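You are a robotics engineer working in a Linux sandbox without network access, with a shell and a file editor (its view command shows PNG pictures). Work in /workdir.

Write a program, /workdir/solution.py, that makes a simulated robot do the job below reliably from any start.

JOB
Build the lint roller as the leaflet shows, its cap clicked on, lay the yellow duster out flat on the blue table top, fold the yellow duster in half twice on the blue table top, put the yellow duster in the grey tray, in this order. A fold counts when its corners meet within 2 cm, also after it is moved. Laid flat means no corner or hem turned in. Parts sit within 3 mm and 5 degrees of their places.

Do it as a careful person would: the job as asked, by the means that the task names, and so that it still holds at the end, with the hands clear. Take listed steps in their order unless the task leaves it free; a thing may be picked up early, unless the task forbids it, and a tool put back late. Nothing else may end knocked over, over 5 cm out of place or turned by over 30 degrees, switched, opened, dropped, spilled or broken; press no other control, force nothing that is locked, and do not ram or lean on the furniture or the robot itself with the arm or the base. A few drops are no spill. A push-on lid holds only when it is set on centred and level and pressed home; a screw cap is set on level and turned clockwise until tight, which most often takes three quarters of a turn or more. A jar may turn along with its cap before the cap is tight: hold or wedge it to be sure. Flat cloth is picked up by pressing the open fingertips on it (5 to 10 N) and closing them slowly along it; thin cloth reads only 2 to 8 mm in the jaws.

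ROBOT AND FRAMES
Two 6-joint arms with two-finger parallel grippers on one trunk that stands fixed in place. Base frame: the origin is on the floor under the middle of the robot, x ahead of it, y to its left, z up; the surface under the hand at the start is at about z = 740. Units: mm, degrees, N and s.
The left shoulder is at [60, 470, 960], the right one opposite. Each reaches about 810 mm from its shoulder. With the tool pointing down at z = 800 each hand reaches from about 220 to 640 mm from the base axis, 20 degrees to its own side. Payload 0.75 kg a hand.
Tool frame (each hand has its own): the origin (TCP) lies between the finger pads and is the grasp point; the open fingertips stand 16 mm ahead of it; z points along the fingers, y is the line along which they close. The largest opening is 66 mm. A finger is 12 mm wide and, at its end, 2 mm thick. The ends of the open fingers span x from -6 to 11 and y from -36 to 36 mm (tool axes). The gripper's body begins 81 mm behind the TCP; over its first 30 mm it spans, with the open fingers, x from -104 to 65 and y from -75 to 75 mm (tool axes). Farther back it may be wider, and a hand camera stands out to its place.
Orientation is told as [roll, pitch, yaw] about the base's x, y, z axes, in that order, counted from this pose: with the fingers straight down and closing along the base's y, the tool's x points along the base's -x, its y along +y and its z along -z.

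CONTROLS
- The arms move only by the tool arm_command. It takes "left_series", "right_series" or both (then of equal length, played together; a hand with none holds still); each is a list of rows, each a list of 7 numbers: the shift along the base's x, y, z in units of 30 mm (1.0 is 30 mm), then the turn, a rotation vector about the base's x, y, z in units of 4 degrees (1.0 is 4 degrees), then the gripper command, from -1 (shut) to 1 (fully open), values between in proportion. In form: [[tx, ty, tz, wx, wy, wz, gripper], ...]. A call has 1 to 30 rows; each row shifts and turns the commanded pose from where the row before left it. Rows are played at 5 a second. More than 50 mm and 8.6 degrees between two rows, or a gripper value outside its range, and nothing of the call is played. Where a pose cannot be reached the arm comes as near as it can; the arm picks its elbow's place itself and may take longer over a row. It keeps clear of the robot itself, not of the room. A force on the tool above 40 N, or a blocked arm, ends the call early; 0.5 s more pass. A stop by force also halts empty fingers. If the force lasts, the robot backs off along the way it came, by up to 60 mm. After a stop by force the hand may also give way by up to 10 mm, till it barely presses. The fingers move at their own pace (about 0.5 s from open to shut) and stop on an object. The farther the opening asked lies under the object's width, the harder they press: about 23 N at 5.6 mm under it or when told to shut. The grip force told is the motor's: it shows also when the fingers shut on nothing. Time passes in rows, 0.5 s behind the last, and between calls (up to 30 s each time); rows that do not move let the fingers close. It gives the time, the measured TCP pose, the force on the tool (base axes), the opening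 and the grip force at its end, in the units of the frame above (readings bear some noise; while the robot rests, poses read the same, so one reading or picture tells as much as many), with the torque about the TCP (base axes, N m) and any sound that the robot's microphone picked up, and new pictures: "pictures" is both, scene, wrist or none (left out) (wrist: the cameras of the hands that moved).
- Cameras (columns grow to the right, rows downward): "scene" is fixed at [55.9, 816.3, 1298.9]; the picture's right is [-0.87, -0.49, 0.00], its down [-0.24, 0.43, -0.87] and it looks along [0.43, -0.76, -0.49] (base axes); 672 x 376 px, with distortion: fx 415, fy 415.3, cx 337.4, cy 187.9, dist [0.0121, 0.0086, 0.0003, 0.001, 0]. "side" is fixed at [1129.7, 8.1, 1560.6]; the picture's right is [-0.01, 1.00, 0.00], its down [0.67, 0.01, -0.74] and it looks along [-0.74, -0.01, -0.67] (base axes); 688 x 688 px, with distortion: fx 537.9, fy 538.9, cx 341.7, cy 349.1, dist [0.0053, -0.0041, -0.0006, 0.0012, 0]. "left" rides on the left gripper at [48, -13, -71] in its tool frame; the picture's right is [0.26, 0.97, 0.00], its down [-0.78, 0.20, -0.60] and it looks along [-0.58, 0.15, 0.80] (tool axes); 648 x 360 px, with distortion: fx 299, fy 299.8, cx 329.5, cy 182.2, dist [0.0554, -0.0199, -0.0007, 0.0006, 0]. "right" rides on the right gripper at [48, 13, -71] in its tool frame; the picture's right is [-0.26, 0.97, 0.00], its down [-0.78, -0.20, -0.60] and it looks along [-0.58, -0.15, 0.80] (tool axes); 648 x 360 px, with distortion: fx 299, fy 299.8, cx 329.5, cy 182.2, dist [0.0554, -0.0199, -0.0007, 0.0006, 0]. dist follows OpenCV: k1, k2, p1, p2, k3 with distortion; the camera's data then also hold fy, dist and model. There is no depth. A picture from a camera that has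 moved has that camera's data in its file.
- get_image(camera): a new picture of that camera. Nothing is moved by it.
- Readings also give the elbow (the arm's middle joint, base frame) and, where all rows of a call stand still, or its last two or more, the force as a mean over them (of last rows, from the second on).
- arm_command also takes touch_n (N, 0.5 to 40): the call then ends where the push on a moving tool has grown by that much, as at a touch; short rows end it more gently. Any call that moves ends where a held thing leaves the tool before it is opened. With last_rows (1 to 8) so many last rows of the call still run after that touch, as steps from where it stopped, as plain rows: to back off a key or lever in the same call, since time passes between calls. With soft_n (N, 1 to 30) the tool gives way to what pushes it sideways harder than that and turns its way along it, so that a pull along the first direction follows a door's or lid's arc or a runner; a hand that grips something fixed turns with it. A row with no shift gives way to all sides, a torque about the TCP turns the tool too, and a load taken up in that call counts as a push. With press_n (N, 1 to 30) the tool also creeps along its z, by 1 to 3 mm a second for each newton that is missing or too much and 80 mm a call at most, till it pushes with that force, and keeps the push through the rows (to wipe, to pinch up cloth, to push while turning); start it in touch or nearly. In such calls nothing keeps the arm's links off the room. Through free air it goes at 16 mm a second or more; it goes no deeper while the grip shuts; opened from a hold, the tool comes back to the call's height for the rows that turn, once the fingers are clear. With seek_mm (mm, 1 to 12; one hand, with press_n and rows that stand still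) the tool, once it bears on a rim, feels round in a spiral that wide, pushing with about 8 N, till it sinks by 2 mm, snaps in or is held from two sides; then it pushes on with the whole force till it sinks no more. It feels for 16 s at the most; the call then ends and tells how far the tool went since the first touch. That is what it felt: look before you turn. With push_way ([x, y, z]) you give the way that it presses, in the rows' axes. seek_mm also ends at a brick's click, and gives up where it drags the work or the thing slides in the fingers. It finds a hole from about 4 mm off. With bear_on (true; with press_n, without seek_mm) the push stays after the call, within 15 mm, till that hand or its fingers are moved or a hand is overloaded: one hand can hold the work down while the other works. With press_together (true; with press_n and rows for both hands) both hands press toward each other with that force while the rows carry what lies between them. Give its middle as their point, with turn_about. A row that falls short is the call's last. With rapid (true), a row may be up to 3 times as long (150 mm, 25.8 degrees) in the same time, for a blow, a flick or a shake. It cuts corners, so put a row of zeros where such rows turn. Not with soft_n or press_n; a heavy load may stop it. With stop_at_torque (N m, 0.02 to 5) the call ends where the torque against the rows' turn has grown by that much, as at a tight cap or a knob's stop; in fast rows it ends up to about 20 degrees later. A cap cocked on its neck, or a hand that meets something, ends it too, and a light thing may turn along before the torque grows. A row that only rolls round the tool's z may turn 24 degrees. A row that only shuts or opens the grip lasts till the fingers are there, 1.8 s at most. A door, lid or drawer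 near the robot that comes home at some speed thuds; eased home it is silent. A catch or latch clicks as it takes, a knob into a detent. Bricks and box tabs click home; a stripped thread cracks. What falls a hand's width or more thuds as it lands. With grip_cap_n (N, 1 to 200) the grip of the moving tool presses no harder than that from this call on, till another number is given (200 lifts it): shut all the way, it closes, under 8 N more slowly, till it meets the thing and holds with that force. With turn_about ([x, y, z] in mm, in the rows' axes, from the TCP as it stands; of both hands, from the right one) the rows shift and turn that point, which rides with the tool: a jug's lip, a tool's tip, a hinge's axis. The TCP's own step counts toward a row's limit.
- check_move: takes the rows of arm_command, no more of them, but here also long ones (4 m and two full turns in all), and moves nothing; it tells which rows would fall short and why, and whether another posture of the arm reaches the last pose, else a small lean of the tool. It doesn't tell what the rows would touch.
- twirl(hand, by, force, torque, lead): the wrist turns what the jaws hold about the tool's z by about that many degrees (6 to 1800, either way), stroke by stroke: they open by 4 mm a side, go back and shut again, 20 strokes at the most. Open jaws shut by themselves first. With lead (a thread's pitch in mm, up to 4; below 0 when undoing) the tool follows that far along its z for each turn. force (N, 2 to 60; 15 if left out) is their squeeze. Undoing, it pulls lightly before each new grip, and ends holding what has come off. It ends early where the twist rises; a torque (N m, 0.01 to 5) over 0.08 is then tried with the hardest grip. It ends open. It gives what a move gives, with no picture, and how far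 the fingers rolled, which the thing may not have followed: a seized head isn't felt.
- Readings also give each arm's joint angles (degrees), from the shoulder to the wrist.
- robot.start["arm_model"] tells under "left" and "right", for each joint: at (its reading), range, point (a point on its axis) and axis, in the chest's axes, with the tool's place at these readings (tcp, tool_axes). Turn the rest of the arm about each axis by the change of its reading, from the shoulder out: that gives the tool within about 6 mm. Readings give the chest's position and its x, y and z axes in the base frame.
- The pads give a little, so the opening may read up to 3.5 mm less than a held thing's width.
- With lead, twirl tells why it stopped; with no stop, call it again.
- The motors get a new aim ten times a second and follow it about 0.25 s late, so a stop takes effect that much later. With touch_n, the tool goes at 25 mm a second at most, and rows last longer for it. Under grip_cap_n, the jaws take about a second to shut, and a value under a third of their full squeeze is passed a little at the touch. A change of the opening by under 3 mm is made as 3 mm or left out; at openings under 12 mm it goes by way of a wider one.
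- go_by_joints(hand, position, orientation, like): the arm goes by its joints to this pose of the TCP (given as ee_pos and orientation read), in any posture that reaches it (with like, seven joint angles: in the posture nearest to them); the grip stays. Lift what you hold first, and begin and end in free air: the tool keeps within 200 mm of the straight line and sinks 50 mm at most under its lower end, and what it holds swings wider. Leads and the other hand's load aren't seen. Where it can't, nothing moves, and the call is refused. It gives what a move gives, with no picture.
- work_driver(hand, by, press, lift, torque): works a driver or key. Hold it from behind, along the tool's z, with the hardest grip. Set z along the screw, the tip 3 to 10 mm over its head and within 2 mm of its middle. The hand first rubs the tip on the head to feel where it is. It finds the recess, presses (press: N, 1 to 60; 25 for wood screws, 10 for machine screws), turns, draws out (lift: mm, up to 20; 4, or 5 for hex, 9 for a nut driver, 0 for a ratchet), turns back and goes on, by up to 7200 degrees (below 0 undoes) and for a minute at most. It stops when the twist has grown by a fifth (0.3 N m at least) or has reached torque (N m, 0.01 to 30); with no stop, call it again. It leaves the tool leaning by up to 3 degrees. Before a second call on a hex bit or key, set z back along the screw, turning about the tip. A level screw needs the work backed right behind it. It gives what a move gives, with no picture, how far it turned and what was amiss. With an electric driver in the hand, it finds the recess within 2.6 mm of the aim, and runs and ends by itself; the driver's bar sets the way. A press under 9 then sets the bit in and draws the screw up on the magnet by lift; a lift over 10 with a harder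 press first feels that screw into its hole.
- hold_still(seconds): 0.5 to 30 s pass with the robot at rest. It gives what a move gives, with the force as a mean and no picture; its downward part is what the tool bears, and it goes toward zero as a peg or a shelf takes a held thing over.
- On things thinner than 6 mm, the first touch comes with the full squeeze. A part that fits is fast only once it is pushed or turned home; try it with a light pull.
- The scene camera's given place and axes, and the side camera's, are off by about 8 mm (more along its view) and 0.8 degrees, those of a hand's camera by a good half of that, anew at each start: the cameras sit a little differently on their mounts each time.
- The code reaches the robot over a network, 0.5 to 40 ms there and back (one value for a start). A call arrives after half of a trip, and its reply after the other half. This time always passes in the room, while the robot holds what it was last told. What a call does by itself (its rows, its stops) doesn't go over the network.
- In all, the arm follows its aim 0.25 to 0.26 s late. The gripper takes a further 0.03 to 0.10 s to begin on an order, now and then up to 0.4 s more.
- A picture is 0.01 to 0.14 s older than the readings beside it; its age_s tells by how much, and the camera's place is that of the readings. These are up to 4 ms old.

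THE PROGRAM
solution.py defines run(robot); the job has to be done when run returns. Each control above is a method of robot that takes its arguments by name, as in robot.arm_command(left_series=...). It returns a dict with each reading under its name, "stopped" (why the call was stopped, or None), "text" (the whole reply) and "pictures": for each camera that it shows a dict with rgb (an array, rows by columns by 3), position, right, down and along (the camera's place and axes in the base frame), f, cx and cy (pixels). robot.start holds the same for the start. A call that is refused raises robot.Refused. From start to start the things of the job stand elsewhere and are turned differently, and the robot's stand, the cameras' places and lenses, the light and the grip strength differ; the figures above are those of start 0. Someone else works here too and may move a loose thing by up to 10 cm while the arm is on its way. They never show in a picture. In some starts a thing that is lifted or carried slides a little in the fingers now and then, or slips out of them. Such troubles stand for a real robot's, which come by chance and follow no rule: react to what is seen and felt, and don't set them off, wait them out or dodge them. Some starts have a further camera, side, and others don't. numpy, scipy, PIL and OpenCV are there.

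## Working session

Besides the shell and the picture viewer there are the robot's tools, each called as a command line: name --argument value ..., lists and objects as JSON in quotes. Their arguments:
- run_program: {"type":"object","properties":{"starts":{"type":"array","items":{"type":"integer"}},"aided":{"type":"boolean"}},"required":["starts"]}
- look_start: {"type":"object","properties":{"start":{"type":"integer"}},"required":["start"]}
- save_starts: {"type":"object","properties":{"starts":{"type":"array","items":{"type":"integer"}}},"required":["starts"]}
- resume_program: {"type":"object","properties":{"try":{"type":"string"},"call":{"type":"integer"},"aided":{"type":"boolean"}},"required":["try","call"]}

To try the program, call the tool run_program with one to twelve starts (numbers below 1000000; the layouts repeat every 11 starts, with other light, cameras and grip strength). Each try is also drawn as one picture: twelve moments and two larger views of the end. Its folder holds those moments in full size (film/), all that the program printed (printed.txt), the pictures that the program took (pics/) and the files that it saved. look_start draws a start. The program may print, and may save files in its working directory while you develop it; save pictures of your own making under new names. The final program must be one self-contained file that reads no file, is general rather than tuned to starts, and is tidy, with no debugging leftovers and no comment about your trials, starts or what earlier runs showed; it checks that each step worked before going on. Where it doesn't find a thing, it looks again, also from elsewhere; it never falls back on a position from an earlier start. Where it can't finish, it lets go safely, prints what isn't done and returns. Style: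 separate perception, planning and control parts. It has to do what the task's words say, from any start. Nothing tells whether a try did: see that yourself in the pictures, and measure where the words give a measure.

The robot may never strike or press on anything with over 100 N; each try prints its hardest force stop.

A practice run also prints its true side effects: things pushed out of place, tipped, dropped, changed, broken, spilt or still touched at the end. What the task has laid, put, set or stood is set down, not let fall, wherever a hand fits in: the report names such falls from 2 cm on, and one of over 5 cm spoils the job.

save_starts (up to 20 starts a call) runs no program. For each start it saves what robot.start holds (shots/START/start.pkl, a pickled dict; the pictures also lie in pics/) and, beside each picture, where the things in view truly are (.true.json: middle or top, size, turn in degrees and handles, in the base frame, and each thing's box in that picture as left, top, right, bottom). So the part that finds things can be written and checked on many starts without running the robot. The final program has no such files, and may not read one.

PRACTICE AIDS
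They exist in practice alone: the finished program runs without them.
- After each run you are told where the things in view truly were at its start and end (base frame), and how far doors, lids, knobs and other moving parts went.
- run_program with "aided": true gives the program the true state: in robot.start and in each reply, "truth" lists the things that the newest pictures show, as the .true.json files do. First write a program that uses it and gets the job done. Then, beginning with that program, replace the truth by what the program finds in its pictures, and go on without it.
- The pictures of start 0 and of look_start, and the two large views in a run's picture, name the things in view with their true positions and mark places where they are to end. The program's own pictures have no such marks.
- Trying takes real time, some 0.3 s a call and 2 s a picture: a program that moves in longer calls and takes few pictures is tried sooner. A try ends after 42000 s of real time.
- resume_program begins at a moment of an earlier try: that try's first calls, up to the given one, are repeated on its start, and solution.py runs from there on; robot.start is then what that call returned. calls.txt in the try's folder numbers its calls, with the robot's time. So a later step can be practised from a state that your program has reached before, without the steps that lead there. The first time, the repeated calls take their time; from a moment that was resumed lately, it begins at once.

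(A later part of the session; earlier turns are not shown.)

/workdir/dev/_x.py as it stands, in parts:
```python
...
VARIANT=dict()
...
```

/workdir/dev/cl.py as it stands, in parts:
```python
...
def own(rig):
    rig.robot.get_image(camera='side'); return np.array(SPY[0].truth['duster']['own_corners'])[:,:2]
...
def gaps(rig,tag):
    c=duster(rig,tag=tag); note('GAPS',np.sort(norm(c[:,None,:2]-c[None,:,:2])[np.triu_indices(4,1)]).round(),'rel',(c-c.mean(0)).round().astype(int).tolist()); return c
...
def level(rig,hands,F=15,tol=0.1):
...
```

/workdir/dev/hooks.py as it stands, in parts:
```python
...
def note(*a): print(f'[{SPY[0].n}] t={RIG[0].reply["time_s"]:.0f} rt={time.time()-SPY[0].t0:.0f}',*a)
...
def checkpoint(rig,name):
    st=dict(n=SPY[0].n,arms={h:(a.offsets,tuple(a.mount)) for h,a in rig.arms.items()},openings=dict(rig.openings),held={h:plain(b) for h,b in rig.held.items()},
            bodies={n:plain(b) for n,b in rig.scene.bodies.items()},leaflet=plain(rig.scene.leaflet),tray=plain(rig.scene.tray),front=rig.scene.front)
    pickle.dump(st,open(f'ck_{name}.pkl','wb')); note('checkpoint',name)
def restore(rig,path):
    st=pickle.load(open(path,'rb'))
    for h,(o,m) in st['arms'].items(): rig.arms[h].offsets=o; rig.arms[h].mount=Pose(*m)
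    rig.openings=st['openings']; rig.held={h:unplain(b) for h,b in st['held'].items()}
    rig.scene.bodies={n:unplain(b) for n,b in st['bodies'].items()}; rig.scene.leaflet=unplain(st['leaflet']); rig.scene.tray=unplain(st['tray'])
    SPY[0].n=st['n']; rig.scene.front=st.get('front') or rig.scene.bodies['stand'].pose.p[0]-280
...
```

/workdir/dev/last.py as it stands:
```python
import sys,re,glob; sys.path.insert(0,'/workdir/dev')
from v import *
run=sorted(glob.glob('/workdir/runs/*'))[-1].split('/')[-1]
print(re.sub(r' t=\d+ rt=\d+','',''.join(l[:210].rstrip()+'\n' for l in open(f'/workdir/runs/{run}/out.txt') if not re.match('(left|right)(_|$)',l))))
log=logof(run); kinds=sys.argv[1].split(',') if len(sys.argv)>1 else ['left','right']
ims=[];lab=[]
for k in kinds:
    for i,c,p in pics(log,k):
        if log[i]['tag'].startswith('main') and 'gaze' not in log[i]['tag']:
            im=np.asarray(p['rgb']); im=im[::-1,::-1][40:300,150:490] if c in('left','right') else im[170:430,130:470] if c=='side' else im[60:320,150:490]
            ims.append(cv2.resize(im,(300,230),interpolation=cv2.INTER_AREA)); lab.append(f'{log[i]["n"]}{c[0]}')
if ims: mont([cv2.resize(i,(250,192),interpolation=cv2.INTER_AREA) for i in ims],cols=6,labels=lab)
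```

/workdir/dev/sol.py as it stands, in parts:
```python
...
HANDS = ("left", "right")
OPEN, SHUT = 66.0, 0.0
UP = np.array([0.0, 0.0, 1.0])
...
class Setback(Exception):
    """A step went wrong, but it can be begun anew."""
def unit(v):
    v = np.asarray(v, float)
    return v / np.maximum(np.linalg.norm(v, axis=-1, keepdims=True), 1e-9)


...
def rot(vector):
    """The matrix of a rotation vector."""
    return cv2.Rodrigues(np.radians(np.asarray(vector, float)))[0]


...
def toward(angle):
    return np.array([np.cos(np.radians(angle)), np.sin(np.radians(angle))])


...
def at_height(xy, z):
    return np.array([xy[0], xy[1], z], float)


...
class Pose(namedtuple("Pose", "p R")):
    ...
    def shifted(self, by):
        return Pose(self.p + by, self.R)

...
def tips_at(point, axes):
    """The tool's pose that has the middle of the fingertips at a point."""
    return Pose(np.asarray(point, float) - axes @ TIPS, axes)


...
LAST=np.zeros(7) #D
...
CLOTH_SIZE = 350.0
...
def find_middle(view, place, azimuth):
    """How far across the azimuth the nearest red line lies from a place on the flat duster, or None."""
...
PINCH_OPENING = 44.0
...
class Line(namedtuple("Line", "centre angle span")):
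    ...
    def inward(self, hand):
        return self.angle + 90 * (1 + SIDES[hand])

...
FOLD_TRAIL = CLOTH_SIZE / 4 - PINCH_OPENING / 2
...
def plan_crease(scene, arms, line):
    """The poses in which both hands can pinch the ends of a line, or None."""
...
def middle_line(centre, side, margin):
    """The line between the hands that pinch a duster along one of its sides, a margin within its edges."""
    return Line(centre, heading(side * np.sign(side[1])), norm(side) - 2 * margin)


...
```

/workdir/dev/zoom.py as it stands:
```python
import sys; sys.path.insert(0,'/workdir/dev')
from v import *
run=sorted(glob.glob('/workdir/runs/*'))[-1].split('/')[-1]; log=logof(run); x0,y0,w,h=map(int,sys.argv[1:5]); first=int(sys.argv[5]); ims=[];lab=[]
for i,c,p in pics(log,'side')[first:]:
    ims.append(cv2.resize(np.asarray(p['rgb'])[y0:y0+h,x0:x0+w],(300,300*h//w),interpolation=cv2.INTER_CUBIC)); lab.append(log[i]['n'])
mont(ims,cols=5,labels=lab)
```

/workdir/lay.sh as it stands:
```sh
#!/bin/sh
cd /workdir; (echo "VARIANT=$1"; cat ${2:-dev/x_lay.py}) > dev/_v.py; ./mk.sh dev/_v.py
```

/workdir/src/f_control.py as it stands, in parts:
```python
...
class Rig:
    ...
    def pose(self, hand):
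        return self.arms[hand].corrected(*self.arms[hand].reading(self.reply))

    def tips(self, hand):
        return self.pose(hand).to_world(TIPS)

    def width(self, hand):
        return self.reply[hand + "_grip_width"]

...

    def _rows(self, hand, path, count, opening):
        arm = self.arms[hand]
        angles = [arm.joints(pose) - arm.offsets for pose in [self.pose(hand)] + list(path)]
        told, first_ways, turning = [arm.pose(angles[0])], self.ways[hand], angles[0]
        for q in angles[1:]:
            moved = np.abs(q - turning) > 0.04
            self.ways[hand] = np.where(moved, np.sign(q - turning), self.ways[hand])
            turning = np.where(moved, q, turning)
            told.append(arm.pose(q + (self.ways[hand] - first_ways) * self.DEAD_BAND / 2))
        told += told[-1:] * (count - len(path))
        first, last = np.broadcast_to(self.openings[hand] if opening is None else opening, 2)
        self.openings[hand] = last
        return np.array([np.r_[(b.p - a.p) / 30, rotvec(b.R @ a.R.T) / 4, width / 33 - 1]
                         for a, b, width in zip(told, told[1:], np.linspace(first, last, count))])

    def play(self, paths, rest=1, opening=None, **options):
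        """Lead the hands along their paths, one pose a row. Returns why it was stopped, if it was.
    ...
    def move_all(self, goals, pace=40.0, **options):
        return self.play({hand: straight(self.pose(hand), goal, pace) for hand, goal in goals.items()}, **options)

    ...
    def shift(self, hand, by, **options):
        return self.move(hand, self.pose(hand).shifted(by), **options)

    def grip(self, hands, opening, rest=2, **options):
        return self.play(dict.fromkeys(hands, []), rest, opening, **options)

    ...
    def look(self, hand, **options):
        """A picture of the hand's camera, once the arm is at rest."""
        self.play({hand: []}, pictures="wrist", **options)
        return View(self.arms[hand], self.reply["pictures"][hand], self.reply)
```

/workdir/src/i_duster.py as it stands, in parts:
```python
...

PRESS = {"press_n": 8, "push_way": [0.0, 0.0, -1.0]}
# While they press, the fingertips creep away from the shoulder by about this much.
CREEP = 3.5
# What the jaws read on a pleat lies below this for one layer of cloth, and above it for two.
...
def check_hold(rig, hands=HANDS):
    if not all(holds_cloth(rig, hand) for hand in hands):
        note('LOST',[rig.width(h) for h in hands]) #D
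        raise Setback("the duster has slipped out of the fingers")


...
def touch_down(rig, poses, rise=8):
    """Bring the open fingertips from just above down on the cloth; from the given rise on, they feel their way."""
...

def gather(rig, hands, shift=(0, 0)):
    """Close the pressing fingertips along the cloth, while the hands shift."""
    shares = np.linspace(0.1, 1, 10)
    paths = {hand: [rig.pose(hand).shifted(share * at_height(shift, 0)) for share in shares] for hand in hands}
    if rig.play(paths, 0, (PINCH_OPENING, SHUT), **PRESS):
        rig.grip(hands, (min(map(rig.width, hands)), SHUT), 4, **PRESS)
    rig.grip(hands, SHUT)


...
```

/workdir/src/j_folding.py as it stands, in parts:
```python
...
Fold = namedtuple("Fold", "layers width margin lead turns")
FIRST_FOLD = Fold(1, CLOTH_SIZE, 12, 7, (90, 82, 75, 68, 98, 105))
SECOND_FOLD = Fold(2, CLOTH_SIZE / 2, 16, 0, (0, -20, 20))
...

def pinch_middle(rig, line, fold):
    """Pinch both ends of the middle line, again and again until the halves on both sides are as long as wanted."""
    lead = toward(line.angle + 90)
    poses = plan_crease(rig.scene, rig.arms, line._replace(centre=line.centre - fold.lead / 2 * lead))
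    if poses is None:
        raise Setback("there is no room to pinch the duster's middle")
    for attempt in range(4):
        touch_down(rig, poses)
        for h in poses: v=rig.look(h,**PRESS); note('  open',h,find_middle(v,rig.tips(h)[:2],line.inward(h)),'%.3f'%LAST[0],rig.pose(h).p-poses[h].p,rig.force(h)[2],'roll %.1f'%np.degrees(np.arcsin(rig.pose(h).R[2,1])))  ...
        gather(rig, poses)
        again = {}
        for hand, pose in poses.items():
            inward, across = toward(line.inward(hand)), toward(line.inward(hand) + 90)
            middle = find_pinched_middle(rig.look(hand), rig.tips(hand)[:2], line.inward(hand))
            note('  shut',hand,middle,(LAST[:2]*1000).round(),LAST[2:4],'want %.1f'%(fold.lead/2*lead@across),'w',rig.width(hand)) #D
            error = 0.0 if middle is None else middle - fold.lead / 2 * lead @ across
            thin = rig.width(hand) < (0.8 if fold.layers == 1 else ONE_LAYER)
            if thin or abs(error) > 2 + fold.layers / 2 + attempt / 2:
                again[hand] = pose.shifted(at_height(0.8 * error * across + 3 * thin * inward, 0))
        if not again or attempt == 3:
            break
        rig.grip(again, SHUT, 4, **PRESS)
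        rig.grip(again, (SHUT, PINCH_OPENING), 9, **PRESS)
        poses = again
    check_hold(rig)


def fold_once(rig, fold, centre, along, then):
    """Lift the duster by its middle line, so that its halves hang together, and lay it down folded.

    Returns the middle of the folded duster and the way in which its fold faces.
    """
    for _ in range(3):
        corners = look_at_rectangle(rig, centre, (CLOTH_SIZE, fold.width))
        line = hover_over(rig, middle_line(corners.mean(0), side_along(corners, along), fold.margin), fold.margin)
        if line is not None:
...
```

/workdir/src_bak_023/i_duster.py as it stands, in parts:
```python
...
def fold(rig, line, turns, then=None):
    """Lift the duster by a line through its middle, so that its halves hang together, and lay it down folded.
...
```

View /workdir/view/m.png

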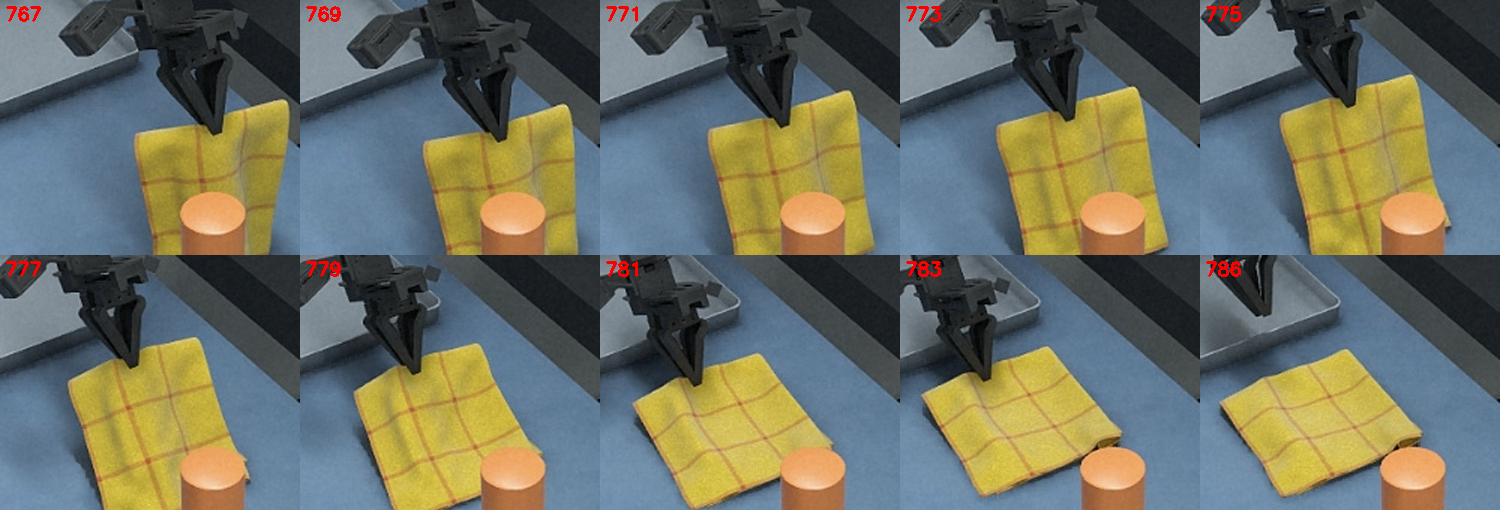

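```bash
cd /workdir && cat dev/ed.py && python3 - <<'E'
import sys; sys.path.insert(0,'dev')
s=open('src/i_duster.py').read()
s=s.replace('''PRESS = {"press_n": 8, "push_way": [0.0, 0.0, -1.0]}
''','''PRESS = {"press_n": 8, "push_way": [0.0, 0.0, -1.0]}
FIRM_PRESS = {**PRESS, "press_n": 14}
''')
s=s.replace('''def gather(rig, hands, shift=(0, 0)):
    """Close the pressing fingertips along the cloth, while the hands shift."""
    shares = np.linspace(0.1, 1, 10)
    paths = {hand: [rig.pose(hand).shifted(share * at_height(shift, 0)) for share in shares] for hand in hands}
    if rig.play(paths, 0, (PINCH_OPENING, SHUT), **PRESS):
        rig.grip(hands, (min(map(rig.width, hands)), SHUT), 4, **PRESS)
    rig.grip(hands, SHUT)
''','''def level(rig, hands):
    """Roll the pressing hands until both their fingertips bear: one that only touches moves just the top layer."""
    rig.grip(hands, None, 4, **FIRM_PRESS)
    steps, paths = dict.fromkeys(hands, 0.0), {}
    log={h:[] for h in hands} #D
    for _ in range(12):
        for hand in hands:
            axis = unit(np.cross(rig.pose(hand).R[:, 1], UP))
            torque, last = rig.torque(hand) @ axis, steps[hand]
            log[hand].append(f'{np.degrees(np.arcsin(rig.pose(hand).R[2,1])):.1f}:{torque*100:.0f}') #D
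            paths[hand] = []
            if abs(torque) > (0.12 if abs(last) != 0.2 else 0.25):
                steps[hand] = np.sign(torque) * (max(abs(last) / 2, 0.2) if last * torque < 0 else abs(last) or 0.8)
                paths[hand] = [tips_at(rig.tips(hand), rot(steps[hand] * axis) @ rig.pose(hand).R)]
        if not any(paths.values()):
            break
        rig.play(paths, 2, **FIRM_PRESS)
    note('level',{h:' '.join(l) for h,l in log.items()}) #D


def gather(rig, hands, shift=(0, 0), press=PRESS):
    """Close the pressing fingertips along the cloth, while the hands shift."""
    shares = np.linspace(0, 1, 13)[1:]
    paths = {hand: [rig.pose(hand).shifted(share * at_height(shift, 0)) for share in shares] for hand in hands}
    if rig.play(paths, 0, (PINCH_OPENING, SHUT), **press):
        rig.grip(hands, (min(map(rig.width, hands)), SHUT), 4, **press)
    rig.grip(hands, SHUT)


def unload(rig, hands):
    """Take the press off the fingertips, which leaves them just above the table."""
    rig.move_all({hand: rig.pose(hand).shifted(20 * UP) for hand in hands}, 7, rest=0)
''')
open('src/i_duster.py','w').write(s)
s=open('src/f_control.py').read()
s=s.replace('''    def _rows(''','''    def torque(self, hand):
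        return np.array(self.reply[hand + "_ft_torque"])

    def _rows(''')
open('src/f_control.py','w').write(s)
s=open('src/j_folding.py').read()
a=s.index('def pinch_middle'); b=s.index('def fold_once')
s=s[:a]+'''def pinch_middle(rig, line, fold):
    """Stand the fingertips astride both ends of the middle line, as exactly as they come, and pinch it up."""
    lead = fold.lead / 2 * toward(line.angle + 90)
    poses = plan_crease(rig.scene, rig.arms, line._replace(centre=line.centre - lead))
    if poses is None:
        raise Setback("there is no room to pinch the duster's middle")
    again = dict(poses)
    for attempt in range(4):
        touch_down(rig, again)
        level(rig, again)
        for hand in list(again):
            across = toward(line.inward(hand) + 90)
            middle = find_middle(rig.look(hand, **FIRM_PRESS), rig.tips(hand)[:2], line.inward(hand))
            error = 0.0 if middle is None else middle - lead @ across
            note('  open',hand,middle,'error %.1f'%error,'%.3f'%LAST[0],rig.pose(hand).p-poses[hand].p) #D
            again[hand] = again[hand].shifted(at_height(0.8 * error * across, 0))
            if abs(error) < 1.6 + attempt / 2:
                del again[hand]
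        if not again or attempt == 3:
            break
        unload(rig, again)
    gather(rig, HANDS, press=FIRM_PRESS)
    unload(rig, HANDS)
    note('  shut',[rig.width(h) for h in HANDS],[rig.tips(h) for h in HANDS]) #D
    check_hold(rig)


'''+s[b:]
s=s.replace("FIRST_FOLD = Fold(1, CLOTH_SIZE, 12, 7,","FIRST_FOLD = Fold(1, CLOTH_SIZE, 12, 0,")
open('src/j_folding.py','w').write(s)
E
cat > dev/x_ff.py <<'E'
def main(rig,spy):
    restore(rig,'/workdir/runs/036_start58/ck_flat.pkl')
    globals().update(VARIANT)
    def can_fold(scene, line, way):
        second = middle_line(line.centre - FOLD_TRAIL * way, SECOND_FOLD.width * way, SECOND_FOLD.margin)
        return all(plan_crease(scene, rig.arms, second._replace(centre=second.centre + by * way)) for by in (-8, 8))
    centre, way = fold_once(rig, FIRST_FOLD, own(rig).mean(0), toward(90), can_fold); checkpoint(rig,'fold1'); note(centre,way)
    centre, way = fold_once(rig, SECOND_FOLD, centre, way, lambda *a:True); checkpoint(rig,'fold2'); note(centre,way)
    gaps(rig,'end')
E
sed -i '/^def roll_of/,$d' dev/cl.py; ./lay.sh "dict()" dev/x_ff.py
```

```text
def sub(f,a,b,n=1):
    f='/workdir/src/'+f; s=open(f).read(); assert s.count(a)>=1,(f,a); open(f,'w').write(s.replace(a,b,n))
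def cut(f,a,b,new=''):
    f='/workdir/src/'+f; s=open(f).read(); i=s.index(a); j=len(s) if b is None else s.index(b,i); open(f,'w').write(s[:i]+new+s[j:])
built
```

resume_program --try "036_start58" --call 703 --aided true

```text
start 58: the program ran to its end; ended at 1285 s after 120 calls; force stops 0; side effects: none; picture: runs/049_start58/film.png
truly, at the start (base frame, mm): roller drum middle [322.0, 168.0, 784.0], turned -48.0 degrees; bearing ring middle [306.0, 338.0, 746.0], turned -147.0 degrees; fresh lint roll middle [402.0, 222.0, 790.0], turned 15.0 degrees; roller cover middle [610.0, 371.0, 802.0], turned -35.0 degrees; roller end cap middle [212.0, 192.0, 749.0], turned 137.0 degrees; yellow duster middle [517.0, -117.0, 762.0], its own corners [[605.0, -31.0, 768.0], [506.0, -91.0, 741.0], [398.0, -151.0, 741.0], [585.0, -128.0, 768.0]], 20% lying open; blue table top top [560.0, -45.0, 740.0], turned -90.0 degrees; tray top [390.0, -390.0, 744.0], turned -90.0 degrees; lint roller handle middle [490.0, 225.0, 849.0], turned -90.0 degrees
truly, at the end (base frame, mm): roller cover middle [488.0, 224.0, 903.0], turned 15.0 degrees; yellow duster middle [358.0, -50.0, 747.0], its own corners [[423.0, 62.0, 741.0], [443.0, 38.0, 744.0], [461.0, -30.0, 741.0], [426.0, -42.0, 741.0]], 31% lying open; blue table top top [560.0, -45.0, 740.0], turned -90.0 degrees; tray top [390.0, -390.0, 744.0], turned -90.0 degrees; grey tray middle [390.0, -390.0, 755.0], turned -90.0 degrees; lint roller handle middle [489.0, 225.0, 849.0], turned -90.0 degrees
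```

```bash
cd /workdir; python3 dev/last.py side;python3 dev/zoom.py 150 170 300 260 1
```

```text
[711] RECT (350.0, 350.0) sides [349.7 351.4 354.7 357.5] faults [3.  4.4] [[582, 126, 746], [574, -223, 743], [222, -223, 741], [229, 133, 741]] open 1.0 top 749.0
[711] GAPS [349.1 352.  353.1 356.1 495.7 501.4]
[713] hover left -12.5 -6.5 0.121
[715] hover right -16.5 4.5 0.125
[715] crease [395.4 -52. ] 88 332 (array([ 386. , -166.5]), 180, -260) 0
[730] level {'left': '1.9:-50 0.8:-51 0.3:-16 -0.4:22 0.0:-32 -0.3:25', 'right': '1.4:-57 0.4:-26 -0.1:19 0.3:-36 0.0:-10 0.0:-0'}
[731]   open left -5.0 error -5.0 0.145 [ 7.6 -5.5  2.3]
[732]   open right 3.5 error 3.5 0.150 [5.7 4.5 1.4]
[740] level {'left': '0.6:-57 0.2:-8', 'right': '0.4:-45 0.0:6'}
[741]   open left 5.5 error 5.5 0.109 [-3.5 -3.1  2.4]
[742]   open right -5.0 error -5.0 0.138 [-0.4  1.7  1.4]
[753] level {'left': '0.8:-49 0.4:-15 -0.4:31 -0.1:-6 -0.0:-12', 'right': '0.5:-44 -0.1:14 0.5:-53 0.5:-34 0.2:-6'}
[754]   open left 2.0 error 2.0 0.137 [ 2.7 -2.4  2.4]
[755]   open right -4.0 error -4.0 0.133 [3.4 2.4 1.3]
[765] level {'right': '0.8:-53 0.3:-18 -0.4:31 0.3:-40 0.2:-11'}
[766]   open right -1.5 error -1.5 0.119 [8.  2.1 1.3]
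[769]   shut [2.6, 2.6] [array([399.6, 115.6, 742.7]), array([ 394.8, -219.7,  748. ])]
[771] lifted [[412, 132, 770], [409, -219, 773], [403, -223, 773], [404, 131, 770]] open 0.1 top 949.0
[771] checkpoint lifted1
[773] turned [[206, 121, 783], [556, 112, 766], [562, 104, 765], [206, 110, 783]] open 0.09 top 958.0
[775] folded [[210, -4, 743], [565, -4, 743], [573, -14, 743], [215, -10, 741]] open 0.48 top 787.0
[779] checkpoint fold1
[779] [ 386. -101.] [-0. -1.]
[786] RECT (350.0, 175.0) sides [355.  176.  359.  176.5] faults [10.7  8.2] [[210, -4, 743], [564, -4, 743], [573, -14, 743], [215, -10, 741]] open 0.51 top 760.0
[786] GAPS [  8.1  13.5 349.1 354.  358.  363.1]
[788] hover left -15.0 0.0 0.067
[790] hover right -10.0 -3.0 0.052
[790] crease [390.  -87.4] 91 138 (array([290.5, -26. ]), 90, -260) 1
[798] level {'left': '0.5:-37 0.4:-13 -0.1:4', 'right': '-0.5:41 0.0:-3 0.0:5'}
[799]   open left 3.0 error 3.0 0.054 [ 3.6 -7.1  6. ]
[800]   open right 1.5 error 1.5 0.098 [1.6 3.9 4.8]
[808] level {'left': '0.2:-36 0.1:-7'}
[809]   open left 0.5 error 0.5 0.054 [ 6.5 -5.9  6.2]
[812]   shut [2.3, 2.6] [array([392.8, -19. , 746.8]), array([ 386.1, -158.4,  747.5])]
[814] lifted [[364, -20, 765], [420, -41, 769], [423, -84, 741], [387, -62, 741]] open 0.09 top 954.0
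[814] checkpoint lifted2
[816] turned [[541, 63, 785], [593, 45, 791], [548, -20, 741], [544, -7, 741]] open 0.1 top 960.0
[818] folded [[423, 62, 741], [443, 37, 744], [461, -31, 741], [426, -42, 741]] open 0.27 top 789.0
[822] checkpoint fold2
[822] [356. -26.] [-1.  0.]
[823] end [[423, 62, 741], [443, 38, 744], [461, -30, 741], [426, -42, 741]] open 0.31 top 774.0
[823] GAPS [ 31.  37.  70.  82. 100. 104.] rel [[-15, 55, -1], [5, 31, 2], [23, -37, -1], [-12, -49, -1]]
```

View /workdir/view/m.png

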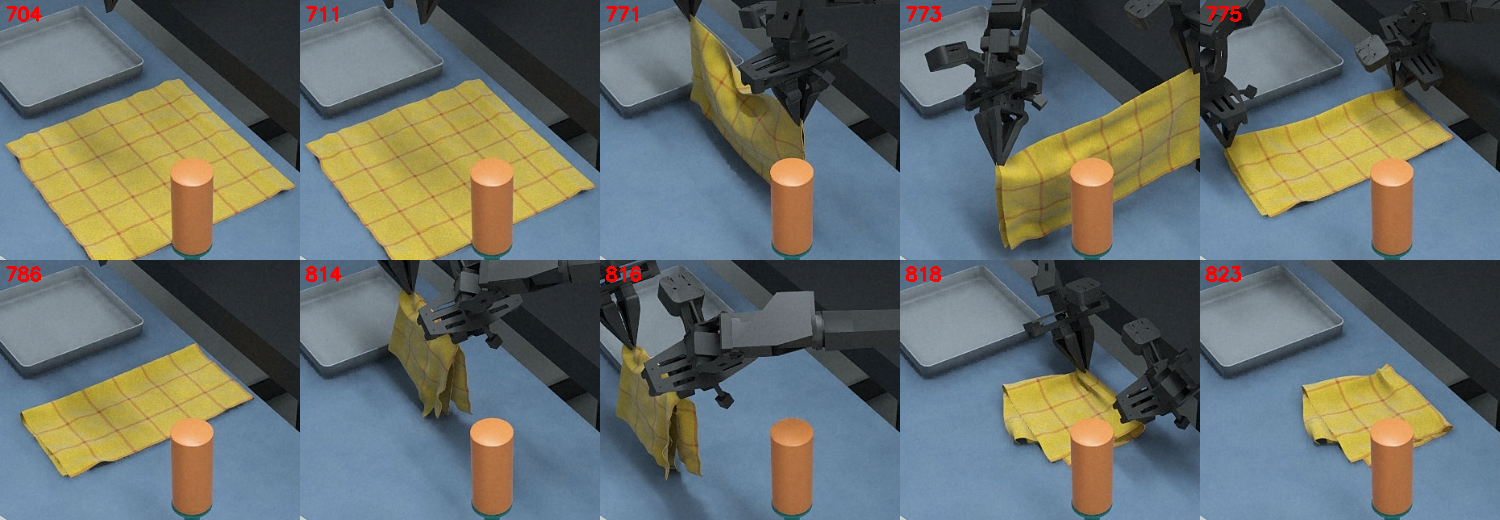

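```bash
cd /workdir && ls && wc -l src/* && cat src/j_folding.py
```

```text
build.py
dev
lay.sh
mk.sh
pics
runs
shots
solution.py
src
src_bak_020
src_bak_023
src_bak_036
start0
tools_mont.py
view
   242 src/a_geometry.py
   389 src/b_vision.py
   110 src/c_scene.py
   127 src/d_cloth.py
   480 src/e_planning.py
   113 src/f_control.py
    74 src/g_survey.py
   323 src/h_roller.py
   306 src/i_duster.py
   215 src/j_folding.py
  2379 total


# ======================================================================================
# The job: folding the duster and putting it away
# ======================================================================================

# A fold: the layers that it doubles, the duster's length along its crease, how far within the edges the
# hands pinch, how much longer the leading half is taken, and the turns that the crease may be laid at.
Fold = namedtuple("Fold", "layers width margin lead turns")
FIRST_FOLD = Fold(1, CLOTH_SIZE, 12, 0, (90, 82, 75, 68, 98, 105))
SECOND_FOLD = Fold(2, CLOTH_SIZE / 2, 16, 0, (0, -20, 20))


def look_at_rectangle(rig, centre, size, z=CLOTH_Z):
    """The corners of the duster, which has to lie near a place as a rectangle of a given length and width."""
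    aheads = (-130, 0, 130) if size[0] > 200 else (-70, 70)
    cloth = look_over(rig, "right", [centre + [ahead, 0] for ahead in aheads], 15, z)
    corners = cloth.corners()
    errors = np.sort(sides_of(corners))[::-1] - np.repeat(size, 2)
    c=duster(rig,tag=f'RECT {size} sides {sides_of(corners)} faults {np.array(rim_faults(cloth,corners))}'); note('GAPS',np.sort(norm(c[:,None]-c[None])[np.triu_indices(4,1)])) #D
    if errors.max() > 22 or errors.min() < -18:
        raise Setback("the duster doesn't lie as it should")
    return corners


def hover_over(rig, line, margin):
    """Look from just above at both ends of the duster's middle line. Returns the line as seen there, or None."""
    poses, ends = plan_crease(rig.scene, rig.arms, line), {}
    if poses is None:
        raise Setback("there is no room to pinch the duster's middle")
    for hand in HANDS:
        rig.travel(hand, backed_off(poses[hand], 42), opening=PINCH_OPENING)
        view, azimuth = rig.look(hand), line.inward(hand)
        edge = find_edge(view, line.end(hand), azimuth)
        middle = find_middle(view, line.end(hand), azimuth)
        note('hover',hand,edge,middle,'%.3f'%LAST[0]) #D
        if edge is None:
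            return None
        ends[hand] = line.end(hand) + (edge + margin) * toward(azimuth) + (middle or 0) * toward(azimuth + 90)
    return line_through(ends)


def pinch_middle(rig, line, fold):
    """Stand the fingertips astride both ends of the middle line, as exactly as they come, and pinch it up."""
    lead = fold.lead / 2 * toward(line.angle + 90)
    poses = plan_crease(rig.scene, rig.arms, line._replace(centre=line.centre - lead))
    if poses is None:
        raise Setback("there is no room to pinch the duster's middle")
    again = dict(poses)
    for attempt in range(4):
        touch_down(rig, again)
        level(rig, again)
        for hand in list(again):
            across = toward(line.inward(hand) + 90)
            middle = find_middle(rig.look(hand, **FIRM_PRESS), rig.tips(hand)[:2], line.inward(hand))
            error = 0.0 if middle is None else middle - lead @ across
            note('  open',hand,middle,'error %.1f'%error,'%.3f'%LAST[0],rig.pose(hand).p-poses[hand].p) #D
            again[hand] = again[hand].shifted(at_height(0.8 * error * across, 0))
            if abs(error) < 1.6 + attempt / 2:
                del again[hand]
        if not again or attempt == 3:
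            break
        unload(rig, again)
    gather(rig, HANDS, press=FIRM_PRESS)
    unload(rig, HANDS)
    note('  shut',[rig.width(h) for h in HANDS],[rig.tips(h) for h in HANDS]) #D
    check_hold(rig)


def fold_once(rig, fold, centre, along, then):
    """Lift the duster by its middle line, so that its halves hang together, and lay it down folded.

    Returns the middle of the folded duster and the way in which its fold faces.
    """
    for _ in range(3):
        corners = look_at_rectangle(rig, centre, (CLOTH_SIZE, fold.width))
        line = hover_over(rig, middle_line(corners.mean(0), side_along(corners, along), fold.margin), fold.margin)
        if line is not None:
            break
        park(rig)
    else:
        raise Setback("the duster's edges don't show")
    laying = plan_laying(rig.scene, rig.arms, line.span, fold.turns, then)
    note('crease',line.centre,round(line.angle),round(line.span),laying and (laying[0].centre,laying[0].angle,laying[2][1][0]),round(LAST[0])) #D
    if laying is None:
        raise Setback("there is no room to fold the duster")
    laid, way, steps = laying
    pinch_middle(rig, line, fold)
    line, (back, height) = line_between(rig)._replace(span=line.span - 3), steps[0]
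    rig.lead(line.stops(way, [(0, 60), (0, height)]), 15)
    check_hold(rig)
    duster(rig,tag='lifted'); checkpoint(rig,f'lifted{fold.layers}') #D
    rig.lead(swing(line, laid._replace(centre=laid.centre + back * way), height), 20, rest=3)
    duster(rig,tag='turned') #D
    rig.lead(laid.stops(way, steps[1:]), 15)
    duster(rig,tag='folded') #D
    check_hold(rig)
    release(rig, HANDS, 20)
    park(rig)
    return laid.centre - FOLD_TRAIL * way, way


def scoop(rig, centre, way):
    """Hang the folded duster from the right hand by its last fold, which faces a given way."""
    for _ in range(4):
        corners = look_at_rectangle(rig, centre, (CLOTH_SIZE / 2,) * 2, CLOTH_Z + 6)
        ends = corners[np.argsort(corners @ way)[2:]]
        inward = max((toward(heading(ends[1] - ends[0]) + turn) for turn in (90, -90)), key=lambda v: -v @ way)
        pose = plan_scoop(rig.scene, rig.arms["right"], ends.mean(0), inward)
        if pose is None:
            break
        rig.travel("right", pose.shifted(50 * UP), opening=PINCH_OPENING)
        rig.look('right') #D
        touch_down(rig, {"right": pose}, 16)
        rig.look('right',**PRESS); a=rig.tips('right') #D
        gather(rig, ["right"], PINCH_OPENING / 2 * inward)
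        place = rig.tips("right")[:2]
        rig.look('right') #D
        rig.shift("right", 20 * UP, pace=8)
        rig.look('right'); note('scoop',ends.mean(0),a,place,'w',rig.width('right')) #D
        if 2.5 < rig.width("right") < 6.5:
            azimuth = heading(inward) - 90
            rig.lead({"right": [stop(*(place + by * inward), z, azimuth) for by, z in ((25, 830), (90, 945))]}, 20)
            check_hold(rig, ["right"])
            return
        release(rig, ["right"], 20)
    raise Setback("the folded duster can't be picked up")


def lay_packet(rig, place, way, steps):
    """Lay the hanging, folded duster down along steps that end with the fingertips at a place."""
    stops = plan_trailing(rig.arms["right"], place, way, steps)
    rig.lead({"right": stops[:1]}, 20, rest=2)
    duster(rig,tag='hangs') #D
    rig.lead({"right": stops[1:]}, 15)
    check_hold(rig, ["right"])
    release(rig, ["right"], 20)
    return place - (CLOTH_SIZE / 4 - FLAP) * way


def fold_twice(rig, centre):
    """Returns the middle of the folded duster and the way in which its last fold faces."""
    def can_fold(scene, line, way):
        second = middle_line(line.centre - FOLD_TRAIL * way, SECOND_FOLD.width * way, SECOND_FOLD.margin)
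        return all(plan_crease(scene, rig.arms, second._replace(centre=second.centre + by * way)) for by in (-8, 8))

    def can_scoop(scene, line, way):
        return all(plan_scoop(scene, rig.arms["right"], line.centre + by * way, -way) for by in (0, 35))

    centre, way = fold_once(rig, FIRST_FOLD, centre, toward(90), can_fold)
    checkpoint(rig,'fold1'); note(centre,way) #D
    centre, way = fold_once(rig, SECOND_FOLD, centre, way, can_scoop)
    checkpoint(rig,'fold2'); note(centre,way) #D
    # Laying crimps the lowest layer; hung up by its fold once more, the duster falls even.
    scoop(rig, centre, way)
    place = np.array([plan_ground(rig.scene).near + 115, rig.scene.tray.p[1] + TRAY_SIZE / 2 + 85])
    return lay_packet(rig, place, toward(-90), ramp(260)), toward(-90)


def put_in_tray(rig, centre, way):
    """Draw the folded duster over the tray's wall, which holds its hems back until its fold is down."""
    locate_tray(rig)
    checkpoint(rig,'relaid'); note(centre,way) #D
    scoop(rig, centre, way)
    tray = rig.scene.tray
    way = -tray.R[:2, 1]
    place = tray.p[:2] + (CLOTH_SIZE / 4 - FLAP + 17) * way
    lay_packet(rig, place, way, [(-290, 205), (-265, 175), (-145, 120), (-25, 60), (0, 28)])
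    corners = look_at_rectangle(rig, tray.p[:2], (CLOTH_SIZE / 2,) * 2, TRAY_FLOOR + 8)
    note('INTRAY',corners-tray.p[:2]) #D
    if not rig.scene.in_tray(corners, 0):
        raise Setback("the duster doesn't lie within the tray")


# ======================================================================================
# The job as a whole
# ======================================================================================

STEPS = ("build the lint roller", "lay the duster out flat", "fold the duster twice", "put the duster in the tray")


def do_job(rig):
    """Does the job, and yields from time to time how many of its steps stand done."""
    survey(rig)
    checkpoint(rig,'survey') #D
    build_roller(rig)
    for _ in range(8):
        yield 1
        try:
            budget() #D
            locate_tray(rig)
            centre = Spreading(rig).run()
            checkpoint(rig,'flat'); note(centre) #D
            yield 2
            packet = fold_twice(rig, centre)
            yield 3
            put_in_tray(rig, *packet)
            yield 4
            return
        except Setback as setback:
            print(f"Spreading the duster anew: {setback}.")
            clear_hands(rig)
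    raise Failure("the duster keeps going astray")


def run(robot):
    rig, done = Rig(robot), 0
    try:
        for done in do_job(rig):
            continue
    except (Failure, Setback, robot.Refused) as reason:
        print(f"Giving up: {reason}. Not done: {'; '.join(STEPS[done:])}.")
    if rig.held[BUILDER] is not None:
        let_go(rig)
    clear_hands(rig)
```

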